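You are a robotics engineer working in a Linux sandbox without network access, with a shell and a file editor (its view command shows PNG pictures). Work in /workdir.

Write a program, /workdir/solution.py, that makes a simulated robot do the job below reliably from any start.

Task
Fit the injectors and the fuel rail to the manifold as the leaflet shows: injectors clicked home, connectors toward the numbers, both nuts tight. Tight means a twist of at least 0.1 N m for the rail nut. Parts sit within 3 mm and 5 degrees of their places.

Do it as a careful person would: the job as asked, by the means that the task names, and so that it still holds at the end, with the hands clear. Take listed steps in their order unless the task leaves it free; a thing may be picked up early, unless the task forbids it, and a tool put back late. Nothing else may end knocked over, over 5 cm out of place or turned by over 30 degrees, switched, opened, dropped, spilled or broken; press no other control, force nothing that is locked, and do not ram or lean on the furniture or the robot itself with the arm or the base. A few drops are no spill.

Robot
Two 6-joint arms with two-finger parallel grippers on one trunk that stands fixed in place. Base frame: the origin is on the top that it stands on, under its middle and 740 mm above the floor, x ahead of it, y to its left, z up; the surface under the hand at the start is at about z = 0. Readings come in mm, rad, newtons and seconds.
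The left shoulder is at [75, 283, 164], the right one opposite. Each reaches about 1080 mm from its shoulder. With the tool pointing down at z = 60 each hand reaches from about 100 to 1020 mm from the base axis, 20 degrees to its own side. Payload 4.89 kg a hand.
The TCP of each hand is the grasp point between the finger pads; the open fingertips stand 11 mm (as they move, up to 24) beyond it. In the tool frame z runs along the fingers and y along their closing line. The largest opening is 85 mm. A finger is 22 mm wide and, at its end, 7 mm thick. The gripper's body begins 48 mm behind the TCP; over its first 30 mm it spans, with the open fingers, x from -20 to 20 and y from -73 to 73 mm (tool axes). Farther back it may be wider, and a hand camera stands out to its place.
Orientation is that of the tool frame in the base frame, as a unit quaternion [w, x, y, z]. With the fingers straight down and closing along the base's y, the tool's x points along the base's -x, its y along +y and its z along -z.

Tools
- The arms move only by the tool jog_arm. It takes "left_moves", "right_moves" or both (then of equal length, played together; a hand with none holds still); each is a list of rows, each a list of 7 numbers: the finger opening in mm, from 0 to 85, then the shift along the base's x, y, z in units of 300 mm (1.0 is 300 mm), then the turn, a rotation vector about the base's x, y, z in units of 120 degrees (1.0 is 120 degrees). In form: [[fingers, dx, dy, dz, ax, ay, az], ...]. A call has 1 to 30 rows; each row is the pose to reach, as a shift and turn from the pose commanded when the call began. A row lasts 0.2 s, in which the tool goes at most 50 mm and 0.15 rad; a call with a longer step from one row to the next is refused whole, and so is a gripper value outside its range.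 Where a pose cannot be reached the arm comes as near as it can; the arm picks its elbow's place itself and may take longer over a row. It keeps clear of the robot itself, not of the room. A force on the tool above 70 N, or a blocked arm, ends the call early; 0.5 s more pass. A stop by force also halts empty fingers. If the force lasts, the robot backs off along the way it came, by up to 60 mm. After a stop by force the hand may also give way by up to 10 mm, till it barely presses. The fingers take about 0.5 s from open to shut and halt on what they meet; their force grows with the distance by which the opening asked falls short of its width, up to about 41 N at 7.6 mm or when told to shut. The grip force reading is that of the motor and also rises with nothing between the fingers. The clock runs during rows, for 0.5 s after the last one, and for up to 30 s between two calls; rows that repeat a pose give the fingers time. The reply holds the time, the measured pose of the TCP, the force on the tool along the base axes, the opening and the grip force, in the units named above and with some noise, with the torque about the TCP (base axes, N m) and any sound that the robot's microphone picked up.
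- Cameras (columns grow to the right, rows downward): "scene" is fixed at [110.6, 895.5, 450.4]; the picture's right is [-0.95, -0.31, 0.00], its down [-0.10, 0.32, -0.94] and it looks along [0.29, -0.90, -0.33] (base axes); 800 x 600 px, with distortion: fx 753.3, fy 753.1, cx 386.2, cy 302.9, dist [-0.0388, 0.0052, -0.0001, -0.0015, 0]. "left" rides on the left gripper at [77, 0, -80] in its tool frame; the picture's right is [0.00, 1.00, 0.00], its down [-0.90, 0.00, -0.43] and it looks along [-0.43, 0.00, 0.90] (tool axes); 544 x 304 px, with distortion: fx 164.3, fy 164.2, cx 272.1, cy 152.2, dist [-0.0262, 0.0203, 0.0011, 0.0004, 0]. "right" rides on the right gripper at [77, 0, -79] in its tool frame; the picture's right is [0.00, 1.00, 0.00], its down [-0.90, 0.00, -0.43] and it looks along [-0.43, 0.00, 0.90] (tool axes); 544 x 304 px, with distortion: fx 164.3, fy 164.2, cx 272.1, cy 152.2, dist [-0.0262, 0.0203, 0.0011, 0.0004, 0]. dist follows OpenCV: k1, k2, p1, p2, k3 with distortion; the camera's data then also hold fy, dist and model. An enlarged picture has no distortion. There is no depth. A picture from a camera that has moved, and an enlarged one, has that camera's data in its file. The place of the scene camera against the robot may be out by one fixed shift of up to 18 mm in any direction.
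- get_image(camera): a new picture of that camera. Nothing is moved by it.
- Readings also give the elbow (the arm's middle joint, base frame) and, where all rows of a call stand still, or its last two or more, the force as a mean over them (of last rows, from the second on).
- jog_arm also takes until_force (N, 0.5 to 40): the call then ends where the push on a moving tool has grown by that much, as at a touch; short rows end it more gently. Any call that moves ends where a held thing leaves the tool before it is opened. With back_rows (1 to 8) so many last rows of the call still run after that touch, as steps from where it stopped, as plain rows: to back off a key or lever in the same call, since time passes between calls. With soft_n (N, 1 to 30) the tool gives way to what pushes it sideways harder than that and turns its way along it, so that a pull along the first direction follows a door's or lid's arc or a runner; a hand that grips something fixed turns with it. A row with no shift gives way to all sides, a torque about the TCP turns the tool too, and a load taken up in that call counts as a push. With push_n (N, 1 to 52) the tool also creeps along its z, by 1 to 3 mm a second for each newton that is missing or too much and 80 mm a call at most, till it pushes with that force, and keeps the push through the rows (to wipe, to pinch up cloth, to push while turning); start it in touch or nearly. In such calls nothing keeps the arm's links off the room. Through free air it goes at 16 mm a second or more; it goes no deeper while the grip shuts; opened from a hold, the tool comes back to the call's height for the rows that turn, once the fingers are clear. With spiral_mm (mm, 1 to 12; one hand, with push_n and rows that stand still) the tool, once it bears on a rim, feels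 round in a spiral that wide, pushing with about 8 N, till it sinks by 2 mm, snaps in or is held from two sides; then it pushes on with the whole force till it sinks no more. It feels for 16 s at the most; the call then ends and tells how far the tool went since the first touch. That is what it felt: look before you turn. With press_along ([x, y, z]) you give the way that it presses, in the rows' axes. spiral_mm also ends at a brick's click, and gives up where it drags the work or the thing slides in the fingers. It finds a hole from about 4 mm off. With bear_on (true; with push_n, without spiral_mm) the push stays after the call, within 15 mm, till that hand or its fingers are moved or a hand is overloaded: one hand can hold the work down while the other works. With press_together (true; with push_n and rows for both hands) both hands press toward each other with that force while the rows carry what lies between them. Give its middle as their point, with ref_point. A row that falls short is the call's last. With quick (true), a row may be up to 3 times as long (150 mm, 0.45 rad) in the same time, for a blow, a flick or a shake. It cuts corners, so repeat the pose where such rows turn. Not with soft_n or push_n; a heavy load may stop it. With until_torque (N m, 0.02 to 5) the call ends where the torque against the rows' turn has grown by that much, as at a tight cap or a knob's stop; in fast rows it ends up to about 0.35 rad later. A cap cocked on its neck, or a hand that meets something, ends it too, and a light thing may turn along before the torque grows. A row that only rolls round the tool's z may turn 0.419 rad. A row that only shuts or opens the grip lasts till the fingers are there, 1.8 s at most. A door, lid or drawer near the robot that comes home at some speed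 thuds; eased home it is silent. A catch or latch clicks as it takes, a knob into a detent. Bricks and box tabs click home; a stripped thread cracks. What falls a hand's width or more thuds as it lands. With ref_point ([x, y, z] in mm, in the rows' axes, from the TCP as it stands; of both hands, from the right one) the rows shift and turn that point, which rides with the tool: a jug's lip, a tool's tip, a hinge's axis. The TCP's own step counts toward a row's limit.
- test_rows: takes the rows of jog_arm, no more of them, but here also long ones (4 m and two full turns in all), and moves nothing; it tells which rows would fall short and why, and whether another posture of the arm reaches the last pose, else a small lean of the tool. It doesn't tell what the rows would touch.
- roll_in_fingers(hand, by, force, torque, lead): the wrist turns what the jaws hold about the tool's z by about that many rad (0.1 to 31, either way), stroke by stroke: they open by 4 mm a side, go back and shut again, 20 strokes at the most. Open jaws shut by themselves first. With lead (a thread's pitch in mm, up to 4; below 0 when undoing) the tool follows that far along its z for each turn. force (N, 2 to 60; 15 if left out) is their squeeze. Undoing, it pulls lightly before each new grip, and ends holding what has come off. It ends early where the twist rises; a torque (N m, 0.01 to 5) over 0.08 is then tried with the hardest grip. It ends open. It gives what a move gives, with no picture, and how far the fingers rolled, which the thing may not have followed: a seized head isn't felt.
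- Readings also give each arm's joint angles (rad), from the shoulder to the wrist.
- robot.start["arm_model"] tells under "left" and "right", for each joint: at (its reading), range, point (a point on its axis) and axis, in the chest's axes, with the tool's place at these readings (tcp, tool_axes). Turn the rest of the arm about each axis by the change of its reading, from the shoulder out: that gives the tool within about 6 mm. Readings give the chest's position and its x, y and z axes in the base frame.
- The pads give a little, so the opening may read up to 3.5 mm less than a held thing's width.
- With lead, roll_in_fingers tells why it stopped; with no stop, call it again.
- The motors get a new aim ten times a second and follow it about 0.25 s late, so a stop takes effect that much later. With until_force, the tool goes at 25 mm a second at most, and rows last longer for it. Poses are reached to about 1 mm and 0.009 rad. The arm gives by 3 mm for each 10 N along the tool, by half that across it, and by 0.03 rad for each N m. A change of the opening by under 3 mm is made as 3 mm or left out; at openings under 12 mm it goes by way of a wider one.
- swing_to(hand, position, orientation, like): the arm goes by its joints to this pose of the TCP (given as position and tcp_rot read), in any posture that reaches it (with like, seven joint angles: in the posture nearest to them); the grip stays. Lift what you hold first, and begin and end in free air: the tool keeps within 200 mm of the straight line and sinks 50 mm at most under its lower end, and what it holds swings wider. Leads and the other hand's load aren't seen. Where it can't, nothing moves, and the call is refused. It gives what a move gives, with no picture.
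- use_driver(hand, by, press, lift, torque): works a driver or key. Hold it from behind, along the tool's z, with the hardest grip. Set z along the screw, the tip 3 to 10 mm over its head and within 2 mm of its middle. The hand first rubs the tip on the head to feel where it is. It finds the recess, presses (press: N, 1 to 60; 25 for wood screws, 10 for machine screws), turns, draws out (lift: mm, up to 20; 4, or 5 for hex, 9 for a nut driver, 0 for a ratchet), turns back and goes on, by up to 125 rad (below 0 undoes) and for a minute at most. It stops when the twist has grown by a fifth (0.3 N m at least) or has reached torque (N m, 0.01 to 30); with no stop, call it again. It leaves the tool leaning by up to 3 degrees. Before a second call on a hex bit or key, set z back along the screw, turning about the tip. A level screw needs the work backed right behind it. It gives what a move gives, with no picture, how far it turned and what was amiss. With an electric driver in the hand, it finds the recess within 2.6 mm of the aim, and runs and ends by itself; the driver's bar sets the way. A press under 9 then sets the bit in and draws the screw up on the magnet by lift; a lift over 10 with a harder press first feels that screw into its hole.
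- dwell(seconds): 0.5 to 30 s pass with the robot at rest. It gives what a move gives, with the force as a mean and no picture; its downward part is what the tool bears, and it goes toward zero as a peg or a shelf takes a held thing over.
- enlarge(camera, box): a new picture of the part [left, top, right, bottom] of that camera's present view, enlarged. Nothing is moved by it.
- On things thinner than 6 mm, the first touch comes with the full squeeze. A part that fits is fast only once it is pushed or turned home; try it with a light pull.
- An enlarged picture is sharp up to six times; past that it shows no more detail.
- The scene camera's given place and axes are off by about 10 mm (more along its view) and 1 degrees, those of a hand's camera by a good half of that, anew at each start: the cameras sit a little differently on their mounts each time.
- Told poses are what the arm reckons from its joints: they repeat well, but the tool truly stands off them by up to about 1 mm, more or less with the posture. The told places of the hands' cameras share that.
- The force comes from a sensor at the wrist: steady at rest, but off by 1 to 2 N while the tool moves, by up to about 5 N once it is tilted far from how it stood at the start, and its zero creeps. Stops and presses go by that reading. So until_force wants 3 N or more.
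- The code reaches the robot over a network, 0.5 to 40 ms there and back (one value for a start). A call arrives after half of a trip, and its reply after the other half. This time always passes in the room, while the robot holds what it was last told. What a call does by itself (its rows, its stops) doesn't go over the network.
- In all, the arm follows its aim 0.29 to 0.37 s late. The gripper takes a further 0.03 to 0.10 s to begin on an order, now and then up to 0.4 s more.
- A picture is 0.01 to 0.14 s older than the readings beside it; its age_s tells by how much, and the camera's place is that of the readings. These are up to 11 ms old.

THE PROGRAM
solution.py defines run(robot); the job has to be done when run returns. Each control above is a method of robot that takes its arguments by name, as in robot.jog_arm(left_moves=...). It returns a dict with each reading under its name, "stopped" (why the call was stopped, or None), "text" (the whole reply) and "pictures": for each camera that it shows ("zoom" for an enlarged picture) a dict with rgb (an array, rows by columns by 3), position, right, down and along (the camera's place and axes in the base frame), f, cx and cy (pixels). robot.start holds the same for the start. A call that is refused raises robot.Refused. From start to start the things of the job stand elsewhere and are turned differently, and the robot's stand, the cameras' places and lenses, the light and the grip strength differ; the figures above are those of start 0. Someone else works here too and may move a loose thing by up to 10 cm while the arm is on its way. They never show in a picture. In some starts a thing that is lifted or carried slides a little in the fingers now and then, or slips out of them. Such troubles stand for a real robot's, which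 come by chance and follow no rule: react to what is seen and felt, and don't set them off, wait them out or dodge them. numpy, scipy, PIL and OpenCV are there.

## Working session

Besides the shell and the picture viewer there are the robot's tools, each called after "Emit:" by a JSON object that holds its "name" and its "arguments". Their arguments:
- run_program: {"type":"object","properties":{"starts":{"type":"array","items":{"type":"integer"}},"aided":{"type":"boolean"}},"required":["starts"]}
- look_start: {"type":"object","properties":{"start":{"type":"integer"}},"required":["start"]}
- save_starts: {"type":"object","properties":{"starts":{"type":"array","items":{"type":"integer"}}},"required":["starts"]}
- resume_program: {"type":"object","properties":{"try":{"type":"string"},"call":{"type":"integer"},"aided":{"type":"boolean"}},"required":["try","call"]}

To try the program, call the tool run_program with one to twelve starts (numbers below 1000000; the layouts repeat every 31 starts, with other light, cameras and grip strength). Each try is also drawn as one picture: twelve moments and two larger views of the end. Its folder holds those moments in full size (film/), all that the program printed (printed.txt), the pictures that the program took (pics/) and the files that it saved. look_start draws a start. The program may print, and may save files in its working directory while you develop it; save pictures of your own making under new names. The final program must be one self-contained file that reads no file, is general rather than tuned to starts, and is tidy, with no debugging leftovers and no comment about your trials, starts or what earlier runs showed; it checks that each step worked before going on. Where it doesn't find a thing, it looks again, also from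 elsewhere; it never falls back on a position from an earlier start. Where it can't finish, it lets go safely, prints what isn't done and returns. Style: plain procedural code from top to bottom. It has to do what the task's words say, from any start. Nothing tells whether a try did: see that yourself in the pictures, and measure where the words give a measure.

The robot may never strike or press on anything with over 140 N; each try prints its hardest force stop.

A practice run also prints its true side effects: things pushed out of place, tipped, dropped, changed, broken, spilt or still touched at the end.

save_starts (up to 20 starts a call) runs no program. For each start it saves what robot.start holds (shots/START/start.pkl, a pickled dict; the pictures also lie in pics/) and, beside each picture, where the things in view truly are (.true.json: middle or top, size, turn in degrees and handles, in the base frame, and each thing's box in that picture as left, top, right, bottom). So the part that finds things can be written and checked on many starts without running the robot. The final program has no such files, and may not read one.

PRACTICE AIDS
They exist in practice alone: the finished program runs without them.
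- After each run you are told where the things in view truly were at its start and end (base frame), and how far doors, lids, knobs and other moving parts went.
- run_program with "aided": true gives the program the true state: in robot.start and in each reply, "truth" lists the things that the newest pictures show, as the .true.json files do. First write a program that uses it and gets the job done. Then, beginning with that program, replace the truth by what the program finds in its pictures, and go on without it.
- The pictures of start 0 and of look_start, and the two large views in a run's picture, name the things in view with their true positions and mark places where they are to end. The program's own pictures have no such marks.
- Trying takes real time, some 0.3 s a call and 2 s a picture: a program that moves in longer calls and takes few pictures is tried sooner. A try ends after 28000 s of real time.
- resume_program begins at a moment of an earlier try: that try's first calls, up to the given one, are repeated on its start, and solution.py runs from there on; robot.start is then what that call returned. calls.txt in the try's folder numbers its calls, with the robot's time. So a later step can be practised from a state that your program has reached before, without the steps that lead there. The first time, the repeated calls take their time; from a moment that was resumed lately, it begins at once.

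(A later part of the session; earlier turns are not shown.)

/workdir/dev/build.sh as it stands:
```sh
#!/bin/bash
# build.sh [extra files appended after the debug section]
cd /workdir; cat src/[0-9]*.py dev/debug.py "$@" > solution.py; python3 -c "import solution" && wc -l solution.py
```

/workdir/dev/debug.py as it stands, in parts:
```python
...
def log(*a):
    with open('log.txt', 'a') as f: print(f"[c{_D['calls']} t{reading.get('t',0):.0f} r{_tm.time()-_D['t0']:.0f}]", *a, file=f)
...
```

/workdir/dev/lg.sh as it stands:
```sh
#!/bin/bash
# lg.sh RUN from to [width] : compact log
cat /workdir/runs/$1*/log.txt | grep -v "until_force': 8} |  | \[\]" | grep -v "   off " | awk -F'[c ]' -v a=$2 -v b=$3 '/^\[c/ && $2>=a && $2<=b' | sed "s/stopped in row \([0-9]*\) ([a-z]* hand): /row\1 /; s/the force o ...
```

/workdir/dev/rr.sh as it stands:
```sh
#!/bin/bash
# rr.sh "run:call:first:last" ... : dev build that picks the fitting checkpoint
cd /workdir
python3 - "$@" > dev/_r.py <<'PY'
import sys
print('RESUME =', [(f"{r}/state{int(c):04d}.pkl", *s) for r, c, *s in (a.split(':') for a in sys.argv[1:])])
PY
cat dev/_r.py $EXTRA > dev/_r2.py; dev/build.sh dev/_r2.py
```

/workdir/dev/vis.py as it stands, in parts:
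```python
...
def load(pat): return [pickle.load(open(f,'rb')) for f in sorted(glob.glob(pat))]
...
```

Emit:
{"name": "run_program", "arguments": {"starts": [31,32,33,34,35,36,37,38,39,40,41,42], "aided": true}}

```text
start 31: the program ran to its end; ended at 960 s after 342 calls; force stops 0; side effects: none; picture: runs/039_start31/film.png
truly, at the start (base frame, mm): fuel rail middle [186.0, -211.0, 17.0], turned 163.0 degrees; orange injector middle [451.0, 99.0, 13.0], turned 21.0 degrees; orange injector middle [437.0, 299.0, 9.0], turned -36.0 degrees; orange injector middle [153.0, 325.0, 9.0], turned -148.0 degrees; orange injector middle [298.0, 72.0, 15.0], turned -169.0 degrees; rail nut middle [553.0, -346.0, 7.0], turned 148.0 degrees; rail nut middle [461.0, -59.0, 7.0], turned -126.0 degrees; fuel rail leaflet middle [612.0, 178.0, 133.0], turned -92.0 degrees
truly, at the end (base frame, mm): fuel rail middle [354.0, 19.0, 113.0], turned -90.0 degrees; orange injector middle [328.0, -84.0, 72.0], turned -89.0 degrees; orange injector middle [328.0, -8.0, 72.0], turned -90.0 degrees; orange injector middle [328.0, 68.0, 72.0], turned -90.0 degrees; orange injector middle [328.0, 144.0, 72.0], turned -91.0 degrees; rail nut middle [371.0, -46.0, 137.0], turned -111.0 degrees; rail nut middle [371.0, 106.0, 137.0], turned -52.0 degrees; fuel rail leaflet middle [612.0, 178.0, 133.0], turned -92.0 degrees
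the first injector: the injector can't be passed on as it is held
Done.

start 32: the program ran to its end; ended at 1057 s after 353 calls; force stops 0; side effects: none; picture: runs/039_start32/film.png
truly, at the start (base frame, mm): fuel rail middle [404.0, -295.0, 17.0], turned 62.0 degrees; orange injector middle [224.0, 73.0, 9.0], turned -49.0 degrees; orange injector middle [318.0, -42.0, 17.0], turned -104.0 degrees; orange injector middle [317.0, 419.0, 9.0], turned 67.0 degrees; orange injector middle [179.0, 214.0, 9.0], turned 53.0 degrees; rail nut middle [200.0, -79.0, 7.0], turned -75.0 degrees; rail nut middle [248.0, -98.0, 7.0], turned -66.0 degrees; fuel rail leaflet middle [637.0, 123.0, 133.0], turned -98.0 degrees
truly, at the end (base frame, mm): fuel rail middle [354.0, 19.0, 113.0], turned -90.0 degrees; orange injector middle [328.0, 144.0, 72.0], turned -90.0 degrees; orange injector middle [328.0, -84.0, 72.0], turned -90.0 degrees; orange injector middle [328.0, -8.0, 72.0], turned -89.0 degrees; orange injector middle [328.0, 68.0, 72.0], turned -90.0 degrees; rail nut middle [371.0, -46.0, 137.0], turned 13.0 degrees; rail nut middle [371.0, 106.0, 137.0], turned 10.0 degrees
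the first injector: the injector can't be passed on as it is held
Done.

start 33: the program ran to its end; ended at 936 s after 330 calls; force stops 0; side effects: none; picture: runs/039_start33/film.png
truly, at the start (base frame, mm): fuel rail middle [299.0, -195.0, 17.0], turned 31.0 degrees; orange injector middle [426.0, 516.0, 9.0], turned -60.0 degrees; orange injector middle [417.0, 396.0, 9.0], turned -56.0 degrees; orange injector middle [176.0, 196.0, 9.0], turned -109.0 degrees; orange injector middle [437.0, 132.0, 9.0], turned -170.0 degrees; rail nut middle [387.0, -51.0, 7.0], turned 148.0 degrees; rail nut middle [206.0, 67.0, 7.0], turned 38.0 degrees; fuel rail leaflet middle [603.0, 148.0, 133.0], turned -87.0 degrees
truly, at the end (base frame, mm): fuel rail middle [304.0, 119.0, 113.0], turned -90.0 degrees; orange injector middle [278.0, 168.0, 72.0], turned -91.0 degrees; orange injector middle [278.0, 92.0, 72.0], turned -91.0 degrees; orange injector middle [278.0, 244.0, 72.0], turned -90.0 degrees; orange injector middle [278.0, 16.0, 72.0], turned -90.0 degrees; rail nut middle [321.0, 54.0, 137.0], turned 132.0 degrees; rail nut middle [321.0, 206.0, 137.0], turned 69.0 degrees; fuel rail leaflet middle [603.0, 148.0, 133.0], turned -87.0 degrees
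Done.

start 34: the program ran to its end; ended at 949 s after 336 calls; force stops 0; side effects: none; picture: runs/039_start34/film.png
truly, at the start (base frame, mm): fuel rail middle [326.0, -313.0, 17.0], turned -145.0 degrees; orange injector middle [331.0, 30.0, 17.0], turned -100.0 degrees; orange injector middle [499.0, 168.0, 9.0], turned -88.0 degrees; orange injector middle [219.0, 157.0, 9.0], turned 96.0 degrees; orange injector middle [199.0, 351.0, 9.0], turned -70.0 degrees; rail nut middle [477.0, -70.0, 7.0], turned 18.0 degrees; rail nut middle [247.0, -113.0, 7.0], turned -114.0 degrees; fuel rail leaflet middle [655.0, 120.0, 133.0], turned -90.0 degrees
truly, at the end (base frame, mm): fuel rail middle [353.0, 19.0, 113.0], turned -90.0 degrees; orange injector middle [328.0, -84.0, 72.0], turned -90.0 degrees; orange injector middle [328.0, 68.0, 72.0], turned -90.0 degrees; orange injector middle [328.0, -8.0, 72.0], turned -91.0 degrees; orange injector middle [328.0, 144.0, 72.0], turned -91.0 degrees; rail nut middle [371.0, -46.0, 137.0], turned 69.0 degrees; rail nut middle [371.0, 106.0, 137.0], turned -52.0 degrees
the first injector: the injector can't be passed on as it is held
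Done.

start 35: the program ran to its end; ended at 1006 s after 344 calls; force stops 0; side effects: none; picture: runs/039_start35/film.png
truly, at the start (base frame, mm): fuel rail middle [437.0, -241.0, 17.0], turned -102.0 degrees; orange injector middle [455.0, 196.0, 10.0], turned 3.0 degrees; orange injector middle [276.0, 416.0, 9.0], turned -1.0 degrees; orange injector middle [230.0, 119.0, 9.0], turned -3.0 degrees; rail nut middle [307.0, -250.0, 7.0], turned -100.0 degrees; rail nut middle [218.0, 2.0, 7.0], turned 123.0 degrees; fuel rail leaflet middle [630.0, 27.0, 133.0], turned -93.0 degrees
truly, at the end (base frame, mm): fuel rail middle [354.0, 19.0, 113.0], turned -90.0 degrees; orange injector middle [328.0, -8.0, 72.0], turned -90.0 degrees; orange injector middle [328.0, 68.0, 72.0], turned -90.0 degrees; orange injector middle [328.0, -84.0, 72.0], turned -90.0 degrees; orange injector middle [328.0, 144.0, 72.0], turned -90.0 degrees; rail nut middle [371.0, -46.0, 137.0], turned 9.0 degrees; rail nut middle [371.0, 106.0, 137.0], turned -172.0 degrees
the third injector: the injector can't be passed on as it is held
Done.

start 36: the program ran to its end; ended at 1122 s after 409 calls; force stops 0; side effects: none; picture: runs/039_start36/film.png
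truly, at the start (base frame, mm): fuel rail middle [247.0, -213.0, 17.0], turned 106.0 degrees; orange injector middle [300.0, 34.0, 14.0], turned 179.0 degrees; orange injector middle [225.0, 96.0, 9.0], turned 41.0 degrees; orange injector middle [203.0, 198.0, 9.0], turned -152.0 degrees; orange injector middle [114.0, 249.0, 9.0], turned 1.0 degrees; rail nut middle [528.0, -41.0, 7.0], turned 170.0 degrees; rail nut middle [241.0, -14.0, 7.0], turned 31.0 degrees; fuel rail leaflet middle [553.0, 208.0, 133.0], turned -91.0 degrees
truly, at the end (base frame, mm): fuel rail middle [354.0, 19.0, 113.0], turned -90.0 degrees; orange injector middle [328.0, -8.0, 72.0], turned -90.0 degrees; orange injector middle [328.0, -84.0, 72.0], turned -90.0 degrees; orange injector middle [328.0, 68.0, 72.0], turned -90.0 degrees; orange injector middle [328.0, 144.0, 72.0], turned -89.0 degrees; rail nut middle [371.0, 106.0, 137.0], turned -171.0 degrees; rail nut middle [371.0, -46.0, 137.0], turned -168.0 degrees; fuel rail leaflet middle [553.0, 208.0, 133.0], turned -91.0 degrees
the fourth injector: the part has slipped out of the right hand
the first nut: the part has slipped out of the right hand
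the first nut: the nut had to be laid down to be gripped anew
Done.

start 37: the program ran to its end; ended at 1071 s after 366 calls; force stops 0; side effects: none; picture: runs/039_start37/film.png
truly, at the start (base frame, mm): fuel rail middle [374.0, -423.0, 17.0], turned -83.0 degrees; orange injector middle [57.0, 274.0, 9.0], turned 126.0 degrees; orange injector middle [388.0, -125.0, 9.0], turned -48.0 degrees; orange injector middle [243.0, 298.0, 9.0], turned -103.0 degrees; orange injector middle [286.0, 364.0, 9.0], turned 26.0 degrees; rail nut middle [166.0, -376.0, 7.0], turned -107.0 degrees; rail nut middle [204.0, -334.0, 7.0], turned -168.0 degrees; fuel rail leaflet middle [548.0, -1.0, 133.0], turned -93.0 degrees
truly, at the end (base frame, mm): fuel rail middle [254.0, -81.0, 113.0], turned -90.0 degrees; orange injector middle [228.0, 44.0, 72.0], turned -90.0 degrees; orange injector middle [228.0, -184.0, 72.0], turned -90.0 degrees; orange injector middle [228.0, -32.0, 72.0], turned -89.0 degrees; rail nut middle [271.0, -146.0, 137.0], turned -109.0 degrees; rail nut middle [271.0, 6.0, 137.0], turned 130.0 degrees
the second injector: the injector can't be passed on as it is held
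the second injector: the loose injector 4 isn't gripped
the fourth injector: the loose injector 5 isn't where it was
the fourth injector: the loose injector 4 isn't where it was
Done.

start 38: the program ran to its end; ended at 1319 s after 463 calls; force stops 0; side effects: none; picture: runs/039_start38/film.png
truly, at the start (base frame, mm): fuel rail middle [239.0, -259.0, 17.0], turned -153.0 degrees; orange injector middle [200.0, 288.0, 9.0], turned 85.0 degrees; orange injector middle [359.0, 294.0, 17.0], turned 70.0 degrees; orange injector middle [259.0, 322.0, 9.0], turned 139.0 degrees; orange injector middle [212.0, 365.0, 9.0], turned 48.0 degrees; rail nut middle [473.0, 84.0, 7.0], turned -108.0 degrees; rail nut middle [224.0, 80.0, 7.0], turned 41.0 degrees; fuel rail leaflet middle [634.0, 112.0, 133.0], turned -80.0 degrees
truly, at the end (base frame, mm): fuel rail middle [354.0, 119.0, 113.0], turned -90.0 degrees; orange injector middle [328.0, 244.0, 72.0], turned -90.0 degrees; orange injector middle [328.0, 16.0, 72.0], turned -91.0 degrees; orange injector middle [328.0, 92.0, 72.0], turned -90.0 degrees; orange injector middle [328.0, 168.0, 72.0], turned -90.0 degrees; rail nut middle [371.0, 54.0, 137.0], turned -52.0 degrees; rail nut middle [371.0, 206.0, 137.0], turned 129.0 degrees; fuel rail leaflet middle [634.0, 112.0, 133.0], turned -80.0 degrees
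the third injector: the part has moved
the third injector: the injector can't be passed on as it is held
the fourth injector: the loose injector 2 isn't where it was
the fourth injector: the injector can't be passed on as it is held
the fourth injector: the part has slipped out of the left hand
the fourth injector: the loose injector 15 isn't where it was
the first nut: the part has slipped out of the left hand
the second nut: the part has slipped out of the left hand
Done.

start 39: the program ran to its end; ended at 915 s after 352 calls; force stops 0; side effects: none; picture: runs/039_start39/film.png
truly, at the start (base frame, mm): fuel rail middle [382.0, -344.0, 17.0], turned -164.0 degrees; orange injector middle [215.0, 100.0, 9.0], turned -95.0 degrees; orange injector middle [199.0, -21.0, 9.0], turned 69.0 degrees; orange injector middle [417.0, 207.0, 13.0], turned 87.0 degrees; orange injector middle [458.0, 258.0, 9.0], turned -28.0 degrees; rail nut middle [487.0, -199.0, 7.0], turned 67.0 degrees; rail nut middle [240.0, -155.0, 7.0], turned -96.0 degrees; fuel rail leaflet middle [669.0, -18.0, 133.0], turned -90.0 degrees
truly, at the end (base frame, mm): fuel rail middle [354.0, 19.0, 113.0], turned -90.0 degrees; orange injector middle [328.0, -84.0, 72.0], turned -91.0 degrees; orange injector middle [328.0, 144.0, 72.0], turned -91.0 degrees; orange injector middle [328.0, -8.0, 72.0], turned -90.0 degrees; orange injector middle [328.0, 68.0, 72.0], turned -89.0 degrees; rail nut middle [371.0, -46.0, 137.0], turned -169.0 degrees; rail nut middle [371.0, 106.0, 137.0], turned -51.0 degrees
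the second injector: the part has slipped out of the left hand
Done.

start 40: the program ran to its end; ended at 1039 s after 369 calls; force stops 0; side effects: none; picture: runs/039_start40/film.png
truly, at the start (base frame, mm): fuel rail middle [256.0, -248.0, 17.0], turned 47.0 degrees; orange injector middle [241.0, 457.0, 9.0], turned -102.0 degrees; orange injector middle [244.0, -15.0, 12.0], turned 164.0 degrees; orange injector middle [432.0, 168.0, 9.0], turned 136.0 degrees; orange injector middle [475.0, 317.0, 9.0], turned 90.0 degrees; rail nut middle [202.0, 70.0, 7.0], turned 97.0 degrees; rail nut middle [455.0, -91.0, 7.0], turned -154.0 degrees; fuel rail leaflet middle [602.0, 30.0, 133.0], turned -94.0 degrees
truly, at the end (base frame, mm): fuel rail middle [304.0, 19.0, 113.0], turned -90.0 degrees; orange injector middle [278.0, 68.0, 72.0], turned -90.0 degrees; orange injector middle [278.0, 144.0, 72.0], turned -90.0 degrees; orange injector middle [278.0, -8.0, 72.0], turned -90.0 degrees; orange injector middle [278.0, -84.0, 72.0], turned -90.0 degrees; rail nut middle [321.0, 106.0, 137.0], turned 11.0 degrees; rail nut middle [321.0, -46.0, 137.0], turned 132.0 degrees; fuel rail leaflet middle [602.0, 30.0, 133.0], turned -94.0 degrees
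the second injector: the part has moved
the second injector: the part has slipped out of the left hand
the last look: the nut 2 isn't seen in its place
Done.

start 41: the program ran to its end; ended at 935 s after 329 calls; force stops 0; side effects: none; picture: runs/039_start41/film.png
truly, at the start (base frame, mm): fuel rail middle [255.0, -202.0, 17.0], turned 37.0 degrees; orange injector middle [481.0, 251.0, 9.0], turned 151.0 degrees; orange injector middle [291.0, 149.0, 14.0], turned 160.0 degrees; orange injector middle [232.0, 555.0, 9.0], turned 74.0 degrees; orange injector middle [451.0, 423.0, 9.0], turned 138.0 degrees; rail nut middle [576.0, -210.0, 7.0], turned -138.0 degrees; fuel rail leaflet middle [657.0, 93.0, 133.0], turned -96.0 degrees
truly, at the end (base frame, mm): fuel rail middle [354.0, 119.0, 113.0], turned -90.0 degrees; orange injector middle [328.0, 92.0, 72.0], turned -90.0 degrees; orange injector middle [328.0, 16.0, 72.0], turned -90.0 degrees; orange injector middle [328.0, 244.0, 72.0], turned -89.0 degrees; orange injector middle [328.0, 168.0, 72.0], turned -90.0 degrees; rail nut middle [371.0, 206.0, 137.0], turned -174.0 degrees; rail nut middle [371.0, 54.0, 137.0], turned -52.0 degrees; fuel rail leaflet middle [657.0, 93.0, 133.0], turned -96.0 degrees
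Done.

start 42: the program ran to its end; ended at 890 s after 320 calls; force stops 0; side effects: none; picture: runs/039_start42/film.png
truly, at the start (base frame, mm): fuel rail middle [381.0, -276.0, 17.0], turned -122.0 degrees; orange injector middle [262.0, 280.0, 17.0], turned 105.0 degrees; orange injector middle [77.0, 239.0, 9.0], turned -118.0 degrees; orange injector middle [395.0, 272.0, 16.0], turned -9.0 degrees; orange injector middle [164.0, 220.0, 9.0], turned 163.0 degrees; rail nut middle [228.0, 172.0, 7.0], turned 36.0 degrees; rail nut middle [162.0, 126.0, 7.0], turned -122.0 degrees; fuel rail leaflet middle [599.0, 196.0, 133.0], turned -94.0 degrees
truly, at the end (base frame, mm): fuel rail middle [305.0, 119.0, 113.0], turned -90.0 degrees; orange injector middle [278.0, 168.0, 72.0], turned -89.0 degrees; orange injector middle [278.0, 16.0, 72.0], turned -90.0 degrees; orange injector middle [278.0, 244.0, 72.0], turned -90.0 degrees; rail nut middle [321.0, 206.0, 137.0], turned 129.0 degrees; fuel rail leaflet middle [599.0, 196.0, 133.0], turned -94.0 degrees
Done.
```

```bash
cd /workdir; grep -h " last " runs/039_start{37,42,40}/log.txt | cut -c1-150; echo; grep "leant on\|blocked\|REFUSED\|thud\|crack" runs/039*/log.txt | cut -c1-230; cat dev/odd.sh; grep -h "hardest" runs/039*/printed.txt | head
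```

```text
[c360 t1070 r1099] last injector 1 [-0.06 -0.61  0.17 -0.1  -0.04  0.06] 0.86 T-me [-0.4 -2.  -0.2] yaw -90.0 tilt 0/0
[c361 t1070 r1100] last injector 4 [ 0.09 -0.75 -0.29 -0.04  0.08 -0.04] 0.91 T-me [-1.  -1.3  0.3] yaw -90.0 tilt 0/0
[c362 t1070 r1100] last injector 2 [-0.05 -0.47  0.06 -0.03 -0.03  0.1 ] 0.88 T-me [-0.6 -1.8 -0.1] yaw -89.0 tilt 0/0
[c363 t1070 r1100] last injector 3 [ 0.01 -0.27 -0.03 -0.01 -0.02 -0.05] 0.95 T-me [-0.7 -1.6  0. ] yaw -89.0 tilt 0/0
[c364 t1070 r1101] last rail [-0.49  0.92  0.12  0.24  0.04  0.08] 0.86 T-me [-0.4 -2.  -0.1] yaw -90.0 tilt 0/0
[c365 t1070 r1101] last nut 2 [-0.03  0.8   0.   -0.09 -0.03  0.04] 0.95 T-me [-0.6 -1.5  0.6] yaw -109.0 tilt 0/0
[c366 t1070 r1102] last nut 1 [-0.04  0.18  0.07 -0.04  0.02 -0.01] 0.86 T-me [-0.  -1.5 -0.2] yaw 130.0 tilt 0/0
[c314 t890 r914] last injector 1 [ 0.3  -0.3   0.03  0.01  0.04 -0.09] 0.66 T-me [-0.5 -0.5 -0. ] yaw -90.0 tilt 0/0
[c315 t890 r914] last injector 2 [ 0.37 -0.18 -0.08 -0.09  0.06  0.01] 0.72 T-me [-0.5 -0.4  0.1] yaw -89.0 tilt 0/0
[c316 t890 r914] last injector 4 [ 0.05 -0.21 -0.1   0.06  0.03 -0.03] 0.91 T-me [-0.7 -0.3  0.1] yaw -90.0 tilt 0/0
[c317 t890 r915] last injector 3 [ 0.34 -0.14 -0.14  0.23  0.1  -0.12] 1.0 T-me [-0.7 -0.3  0.1] yaw -90.0 tilt 0/0
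[c318 t890 r916] last rail [-0.11  0.22 -0.07 -0.04 -0.23  0.03] 0.8 T-me [ 0.5 -0.9 -0. ] yaw -90.0 tilt 0/0
[c319 t890 r916] last nut 2 [0.36 0.07 0.04 0.02 0.14 0.04] 0.92 T-me [-0.4 -0.4 -0.1] yaw 129.0 tilt 0/0
[c320 t890 r916] last nut 1 [0.03 0.24 0.   0.   0.04 0.  ] 0.64 T-me [-0.3 -0.4 -0.1] yaw 129.0 tilt 0/0
[c355 t1030 r1037] last injector 1 [ 0.3  -0.27  0.01 -0.01  0.07 -0.06] 0.68 T-me [ 0.1 -1.2 -0. ] yaw -90.0 tilt 0/0
[c356 t1030 r1037] last injector 4 [ 0.74 -1.06 -0.48  0.12  0.16 -0.15] 0.91 T-me [ 0.  -1.1  0.5] yaw -90.0 tilt 0/0
[c357 t1030 r1038] last injector 2 [ 0.38 -0.21 -0.07 -0.05  0.05 -0.03] 0.76 T-me [ 0.2 -1.1  0.1] yaw -90.0 tilt 0/0
[c358 t1030 r1038] last injector 3 [ 0.38 -0.37 -0.15  0.17  0.11 -0.18] 1.0 T-me [ 0.3 -1.3  0.2] yaw -90.0 tilt 0/0
[c359 t1030 r1039] last rail [-0.59  0.55 -0.45 -0.03 -0.47 -0.17] 0.79 T-me [ 0.6 -1.9  0.3] yaw -90.0 tilt 0/0
[c360 t1030 r1039] last nut 2 [-0.46  0.07 -0.11 -0.03 -0.08  0.  ] 0.33 T-me [0.1 0.4 0.1] yaw 132.0 tilt 0/0
[c360 t1030 r1039] TROUBLE the last look the nut 2 isn't seen in its place
[c363 t1038 r1043] last injector 1 [-0.88  0.27 -0.    0.01 -0.14 -0.01] 0.71 T-me [-1.1 -0.6 -0. ] yaw -90.0 tilt 0/0
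[c364 t1038 r1044] last injector 4 [ 0.1  -0.16 -0.06  0.15  0.04 -0.07] 1.0 T-me [-0.6 -0.2  0.1] yaw -90.0 tilt 0/0
[c365 t1038 r1044] last injector 2 [-0.45  0.35 -0.03 -0.   -0.07  0.05] 0.7 T-me [-0.6 -0.6  0. ] yaw -90.0 tilt 0/0
[c366 t1038 r1044] last injector 3 [-0.46  0.44 -0.   -0.09 -0.07  0.06] 0.84 T-me [-0.6 -0.5 -0. ] yaw -90.0 tilt 0/0
[c367 t1038 r1045] last rail [ 0.33 -0.25 -0.4  -0.16 -0.8  -0.32] 0.86 T-me [-0.1 -1.1  0.1] yaw -90.0 tilt 0/1
[c368 t1038 r1045] last nut 2 [ 0.09 -0.09  0.08  0.02  0.01  0.  ] 0.85 T-me [-0.4  0.2 -0.1] yaw 132.0 tilt 0/0
[c369 t1038 r1046] last nut 1 [ 0.15 -1.28 -0.08  0.29  0.04  0.01] 0.78 T-me [-0.6  0.1  0. ] yaw 11.0 tilt 0/0

runs/039_start36/log.txt:[c196 t398 r444]    jog_arm right {} | stopped in row 15 (right hand): the held thing left the tool; the commanded | ['heard: thud'] [229.5, 108.1, 193.9] F [-0.5, -0.2, -0.9] M [-0.01, 0.07, -0.05] op 0.0
runs/039_start36/log.txt:[c276 t571 r596]    jog_arm right {} | stopped in row 6 (right hand): the held thing left the tool; the commanded  | ['heard: thud'] [312.7, 53.7, 177.6] F [-0.2, -0.7, -1.1] M [0.14, -0.06, 0.01] op 0.0 2
runs/039_start38/log.txt:[c325 t737 r819]    jog_arm left {} | stopped in row 9 (left hand): the held thing left the tool; the commanded p | ['heard: thud'] [302.3, 123.8, 199.2] F [-0.6, 0.5, 0.4] M [-0.07, -0.07, 0.0] op 0.0 31.
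runs/039_start38/log.txt:[c390 t1015 r1032]    jog_arm left {} | stopped in row 5 (left hand): the held thing left the tool; the commanded p | ['heard: thud'] [453.3, 74.5, 174.2] F [-0.6, 1.0, -0.1] M [-0.15, -0.07, 0.01] op 0.0 
runs/039_start39/log.txt:[c107 t206 r263]    jog_arm left {} | stopped in row 10 (left hand): the held thing left the tool; the commanded  | ['heard: thud'] [314.7, 77.3, 172.9] F [-0.9, 0.9, -0.7] M [-0.13, -0.11, 0.05] op 0.0 33
#!/bin/bash
# odd.sh RUNGLOB : unusual replies
cd /workdir/runs; grep -E "REFUSED|\| \[['\"]" $1*/log.txt | grep -v "\['heard: snap'\] \|fingers rolled\|went since the first touch\|\['heard: thud'\]" | sed "s#/log.txt:##; s/ r[0-9]*\]/]/; s/approached as far as the arm can//; s/  */ /g" | cut -c1-${2:-220}
```

View /workdir/runs/039_start42/film.png

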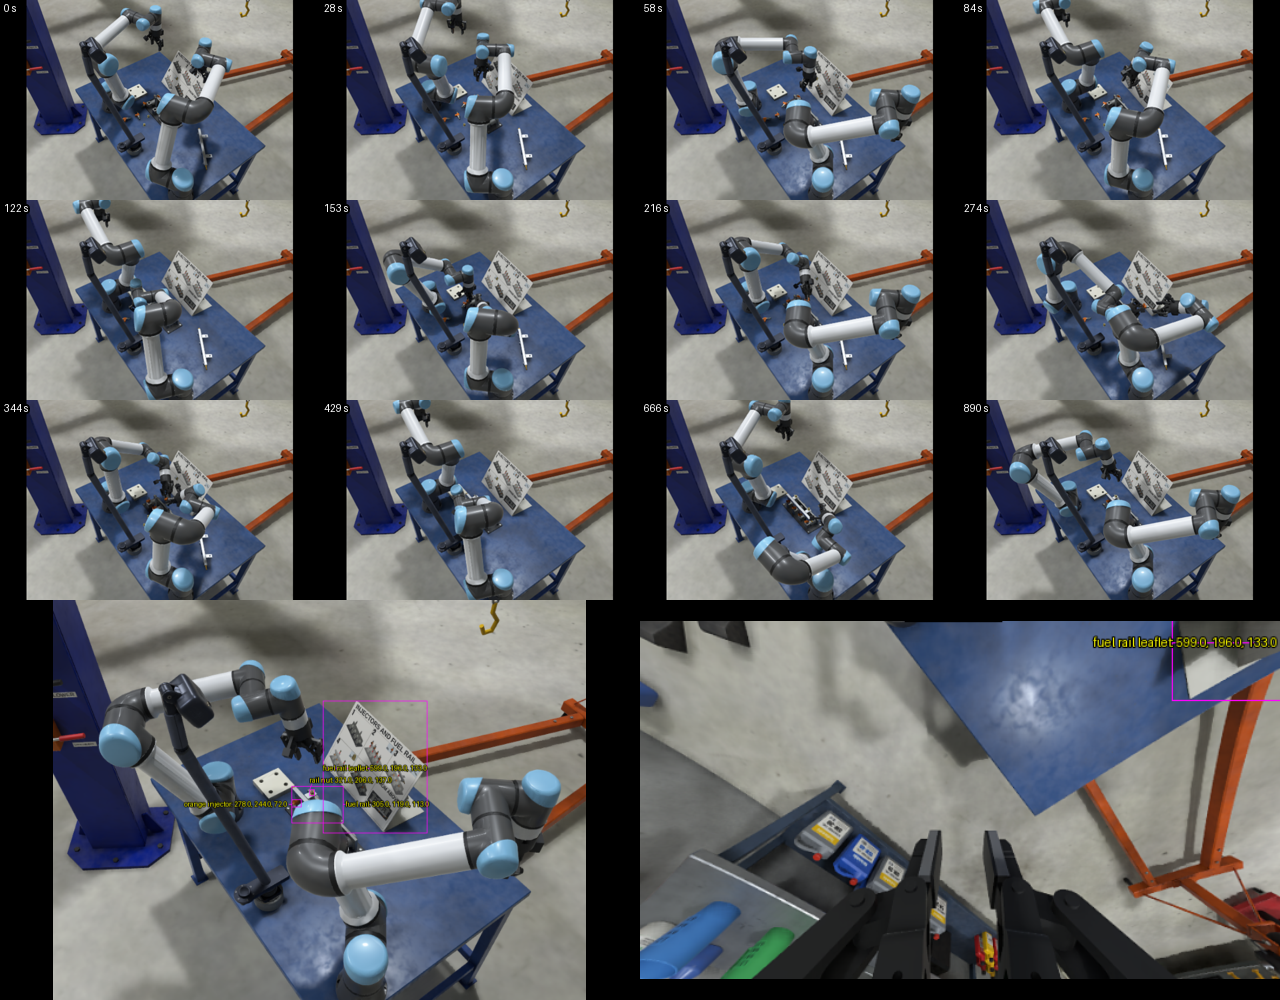

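```bash
cd /workdir; grep -c "can't be passed" runs/023*/log.txt | tr '\n' ' '; dev/odd.sh 039 200 | head -20; dev/rr.sh "036_start6:251:the fourth injector:the fourth injector"
```

```text
runs/023_start10/log.txt:0 runs/023_start11/log.txt:0 runs/023_start12/log.txt:1 runs/023_start13/log.txt:0 runs/023_start14/log.txt:1 runs/023_start15/log.txt:1 runs/023_start16/log.txt:1 runs/023_start17/log.txt:0 runs/023_start18/log.txt:0 runs/023_start6/log.txt:0 runs/023_start7/log.txt:0 runs/023_start9/log.txt:0 2007 solution.py
```

Emit:
{"name": "resume_program", "arguments": {"try": "036_start6", "call": 251, "aided": true}}

```text
start 6: the program ran to its end; ended at 650 s after 55 calls; force stops 0; side effects: none; picture: runs/040_start6/film.png
truly, at the start (base frame, mm): fuel rail middle [374.0, -423.0, 17.0], turned -83.0 degrees; orange injector middle [57.0, 274.0, 9.0], turned 126.0 degrees; orange injector middle [388.0, -125.0, 9.0], turned -48.0 degrees; orange injector middle [243.0, 298.0, 9.0], turned -103.0 degrees; orange injector middle [286.0, 364.0, 9.0], turned 26.0 degrees; rail nut middle [166.0, -376.0, 7.0], turned -107.0 degrees; rail nut middle [204.0, -334.0, 7.0], turned -168.0 degrees
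truly, at the end (base frame, mm): fuel rail middle [374.0, -423.0, 17.0], turned -83.0 degrees; orange injector middle [228.0, 44.0, 72.0], turned -90.0 degrees; orange injector middle [228.0, -108.0, 72.0], turned -90.0 degrees; orange injector middle [228.0, -184.0, 72.0], turned -90.0 degrees; orange injector middle [228.0, -32.0, 72.0], turned -90.0 degrees; rail nut middle [166.0, -376.0, 7.0], turned -107.0 degrees; rail nut middle [204.0, -334.0, 7.0], turned -168.0 degrees
the fourth injector: the injector can't be passed on as it is held
Done.
```

```bash
cd /workdir; cat dev/show.py dev/vn.py; dev/lg.sh 036_start5 100 130 200 | head -30; dev/lg.sh 036_start5 280 295 200
```

```text
# show.py RUN cols scale n1 n2 a-b ...   : views with the last fit drawn (n: no overlay)
exec(open('/workdir/dev/off.py').read())
run=glob.glob('/workdir/runs/'+sys.argv[1]+'*')[0]; cols=int(sys.argv[2]); sc=float(sys.argv[3]); ns=[]; plain=False
for a in sys.argv[4:]:
    if a=='n': plain=True
    elif '-' in a: ns+=range(int(a.split('-')[0]),int(a.split('-')[1])+1)
    else: ns.append(int(a))
F=fits(run) if os.path.exists(run+'/fits.pkl') else []
ims=[]
for n in ns:
    if not os.path.exists(f'{run}/v{n:03d}.pkl'): continue
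    v=load(f'{run}/v{n:03d}.pkl','all')
    own=[f for f in F if n in f[1] and f[0]!='?']
    items=[]; lab=f"{n} {v['hand'][0]} c{v['z']['call']} {'/'.join(w for w in v['z']['who'][-3:] if w not in ('snap','look'))}"
    if own and not plain:
        m=max(len(f[1]) for f in own); own=[f for f in own if len(f[1])==m]
        own=[f for f in own if f[1]==own[-1][1] and f[0]==own[-1][0]]; f=max(own,key=lambda f:f[4]); mounts.update(f[5]); items=[(globals()[f[0]],f[3])]; lab+=f' {f[4]:.2f}'
    ims.append(overlay(v,items,sc,lab))
sheet(ims,cols)
# vn.py RUN call-from call-to : view numbers
import sys,glob,pickle
run=glob.glob('/workdir/runs/'+sys.argv[1]+'*')[0]
for f in sorted(glob.glob(run+'/v*.pkl')):
    z=pickle.load(open(f,'rb'))
    if int(sys.argv[2])<=z['call']<=int(sys.argv[3]): print(int(f[-7:-4]), z['call'], z['hand'][0], '/'.join(w for w in z['who'][-4:] if w not in('snap','look')), end='; ')
[c100 t226] confirm [152.97 17.69 9.95 86.17 -32.53 -38.5 ] 0.76 0.77 [-0.01 -0.06 -0.01 0.07 -0.01 0.35] T-me [ 1.1 -0.7 -0.5] yaw -45.0 tilt 90/90
[c103 t235] confirm [152.84 17.53 9.72 86.15 -32.13 -38.7 ] 0.71 0.63 [ 0.03 -0.22 0.21 -0.19 0.11 -0.33] T-me [ 1.2 -0.6 -0.2] yaw -45.0 tilt 90/90
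[c103 t235] grip left -0.7 0.8 [ -1.24 16.6 -16.89 66.39 71.53 -65.96] 32
[c108 t245] INJECT drop INJECTOR [307.07 -66.84 164.63 76.88 -8.08 38.8 ] in manifold [-28.13 -97.34 164.63 76.89 -8.02 38.87]
[c110 t248] TROUBLE the first injector the part has slipped out of the left hand
[c119 t268] confirm [343.49 28.09 18.4 -72.08 -70.42 80.02] 0.73 0.75 [-0. -0.05 -0. -0. 0. -0.62] T-me [ 0.3 0. -0.4] yaw -83.0 tilt 90/90
[c123 t291] confirm [343.55 27.98 17.99 -71.2 -71.11 79.04] 0.71 0.84 [-0.06 0.43 -0.05 -0.14 0.01 -1.26] T-me [ 0.3 0.1 -0.2] yaw -83.0 tilt 90/90
[c123 t291] grip left -0.7 16.5 [ 0.91 -14.41 52.9 -97.79 -104.12 -39.6 ] 26
[c126 t300] TROUBLE the first injector the loose injector 10 isn't gripped
[c128 t301] jog_arm left {'until_force': 25} | | [] [247.9, 26.9, 73.4] F [-0.9, -0.7, 1.0] M [0.07, -0.03, -0.01] op 25.8 0.2
[c280 t643] seated [-0.22 -0.04 -0.19 -0.06 0.04 -0.58] 0.9 T-me [-0.6 -0.6 0.2] yaw -90.0 tilt 0/0
[c285 t657] confirm [358.69 28.8 18.67 -56.72 -85.43 86.31] 0.77 0.74 [ 0.01 -0.01 0. 0. -0. 0.06] T-me [ 1.1 -0.2 -1.6] yaw -67.0 tilt 90/90
[c285 t657] TROUBLE the fourth injector there is no room to grip the loose injector 12
[c289 t672] confirm [358.8 28.64 18.83 -56.9 -84.99 86.64] 0.73 0.8 [-0.01 0.02 -0. 0.02 0. -0.05] T-me [ 0.9 -0.1 -1.8] yaw -67.0 tilt 90/89
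[c289 t672] TROUBLE the fourth injector there is no room to grip the loose injector 12
[c290 t672] jog_arm right {'until_force': 25} | | [] [346.5, -34.4, 187.5] F [-0.2, -0.2, -1.1] M [0.05, -0.04, -0.02] op 59.8 0.1
[c294 t692] confirm [358.27 28.79 19.36 -63.2 -82.46 91.67] 0.8 0.81 [ 0.01 -0.08 0.03 0.04 -0.01 -0.5 ] T-me [ 1.4 -0.2 -1.4] yaw -67.0 tilt 90/89
[c294 t692] TROUBLE the fourth injector there is no room to grip the loose injector 12
```

```bash
cd /workdir; python3 dev/vn.py 036_start5 117 124; echo; python3 dev/vn.py 036_start5 281 290
```

```text
38 117 r pick/inspect; 39 119 r pick/inspect; 40 123 l fit_injector/fetch/pick; 
85 283 r pick/inspect; 86 285 r pick/inspect; 87 287 r pick/inspect; 88 289 r pick/inspect; 
```

```bash
cd /workdir; python3 dev/show.py 036_start5 3 1 n 38 39 40 85 86 87
```

```text
(no output)
```

View /workdir/pics/a.png

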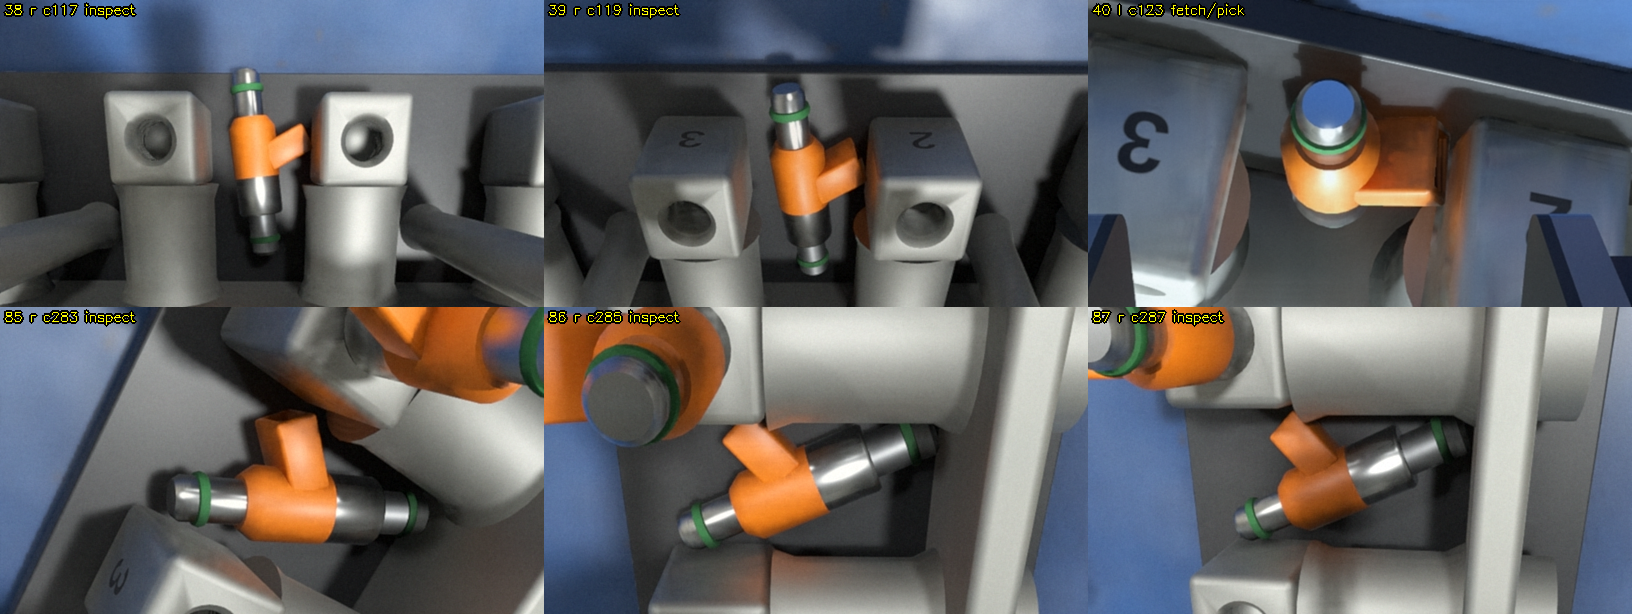

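```bash
cd /workdir; cat > dev/t29.py <<'E'
import glob,re,pickle,numpy as np
for f in sorted(glob.glob('runs/0[2-4]*/log.txt')):
    run=f[:-8]; st=sorted(glob.glob(run+'/state*.pkl'))
    if not st: continue
    M=pickle.load(open(st[-1],'rb'))['world']['manifold'][1]
    L=open(f).read().split('\n')
    for i,l in enumerate(L):
        if 'held thing left the tool' in l:
            p=np.array(eval(re.findall(r'\[[-\d., ]+\] F',l)[0][:-2]))
            t=[x for x in L[i:i+4] if 'TROUBLE' in x]
            q=(np.linalg.inv(M)@np.r_[p,1])[:3].round()
            print(run[5:],q,'OVER' if -45<q[0]<110 and abs(q[1])<175 else '',t[0].split('TROUBLE')[1][:22] if t else '')
E
python3 dev/t29.py
```

```text
021_start1 [-30.  27. 176.] OVER  injector 1 the part h
021_start1 [-11. 112. 143.] OVER  injector 1 the part h
021_start1 [  84. -178.  204.]   the rail the part has
022_start5 [-128.   74.   73.]   injector 2 the part h
022_start5 [-23. -80. 199.] OVER  injector 4 the part h
022_start8 [  -3. -105.  147.] OVER  injector 4 the part h
022_start8 [  53. -353.   85.]   the rail the part has
023_start13 [ 19. 456.  77.]   the third injector th
023_start13 [ 67. 286. 155.]   the third injector th
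023_start14 [-91.  57. 287.]   the fourth injector t
025_start1 [-47. -58.  86.]   the first injector th
025_start16 [-115. -213.  118.]   the first injector th
027_start18 [ 230. -266.   74.]   the rail the part has
027_start18 [-134. -141.   76.]   the rail the part has
027_start18 [-127. -141.   76.]   the rail the part has
036_start14 [-55. -12. 185.]   the second injector t
036_start14 [-142. -166.   72.]   the second injector t
036_start14 [ -97. -205.   76.]   the second injector t
036_start8 [  97. -134.  212.] OVER  the second nut the pa
037_start8 [-121. -252.   51.]   the second nut the pa
037_start8 [-103. -122.   62.]   the second nut the pa
037_start8 [ 172. -397.   76.]   the second nut the pa
039_start36 [-106.   78.  194.]   the fourth injector t
039_start36 [-23.  24. 178.] OVER  the first nut the par
039_start38 [-117.   63.   71.]   the fourth injector t
039_start38 [-33.  -6. 199.] OVER  the first nut the par
039_start38 [118. -55. 174.]   the second nut the pa
039_start39 [-21.  47. 173.] OVER  the second injector t
039_start40 [172. 279.  77.]   the second injector t
```

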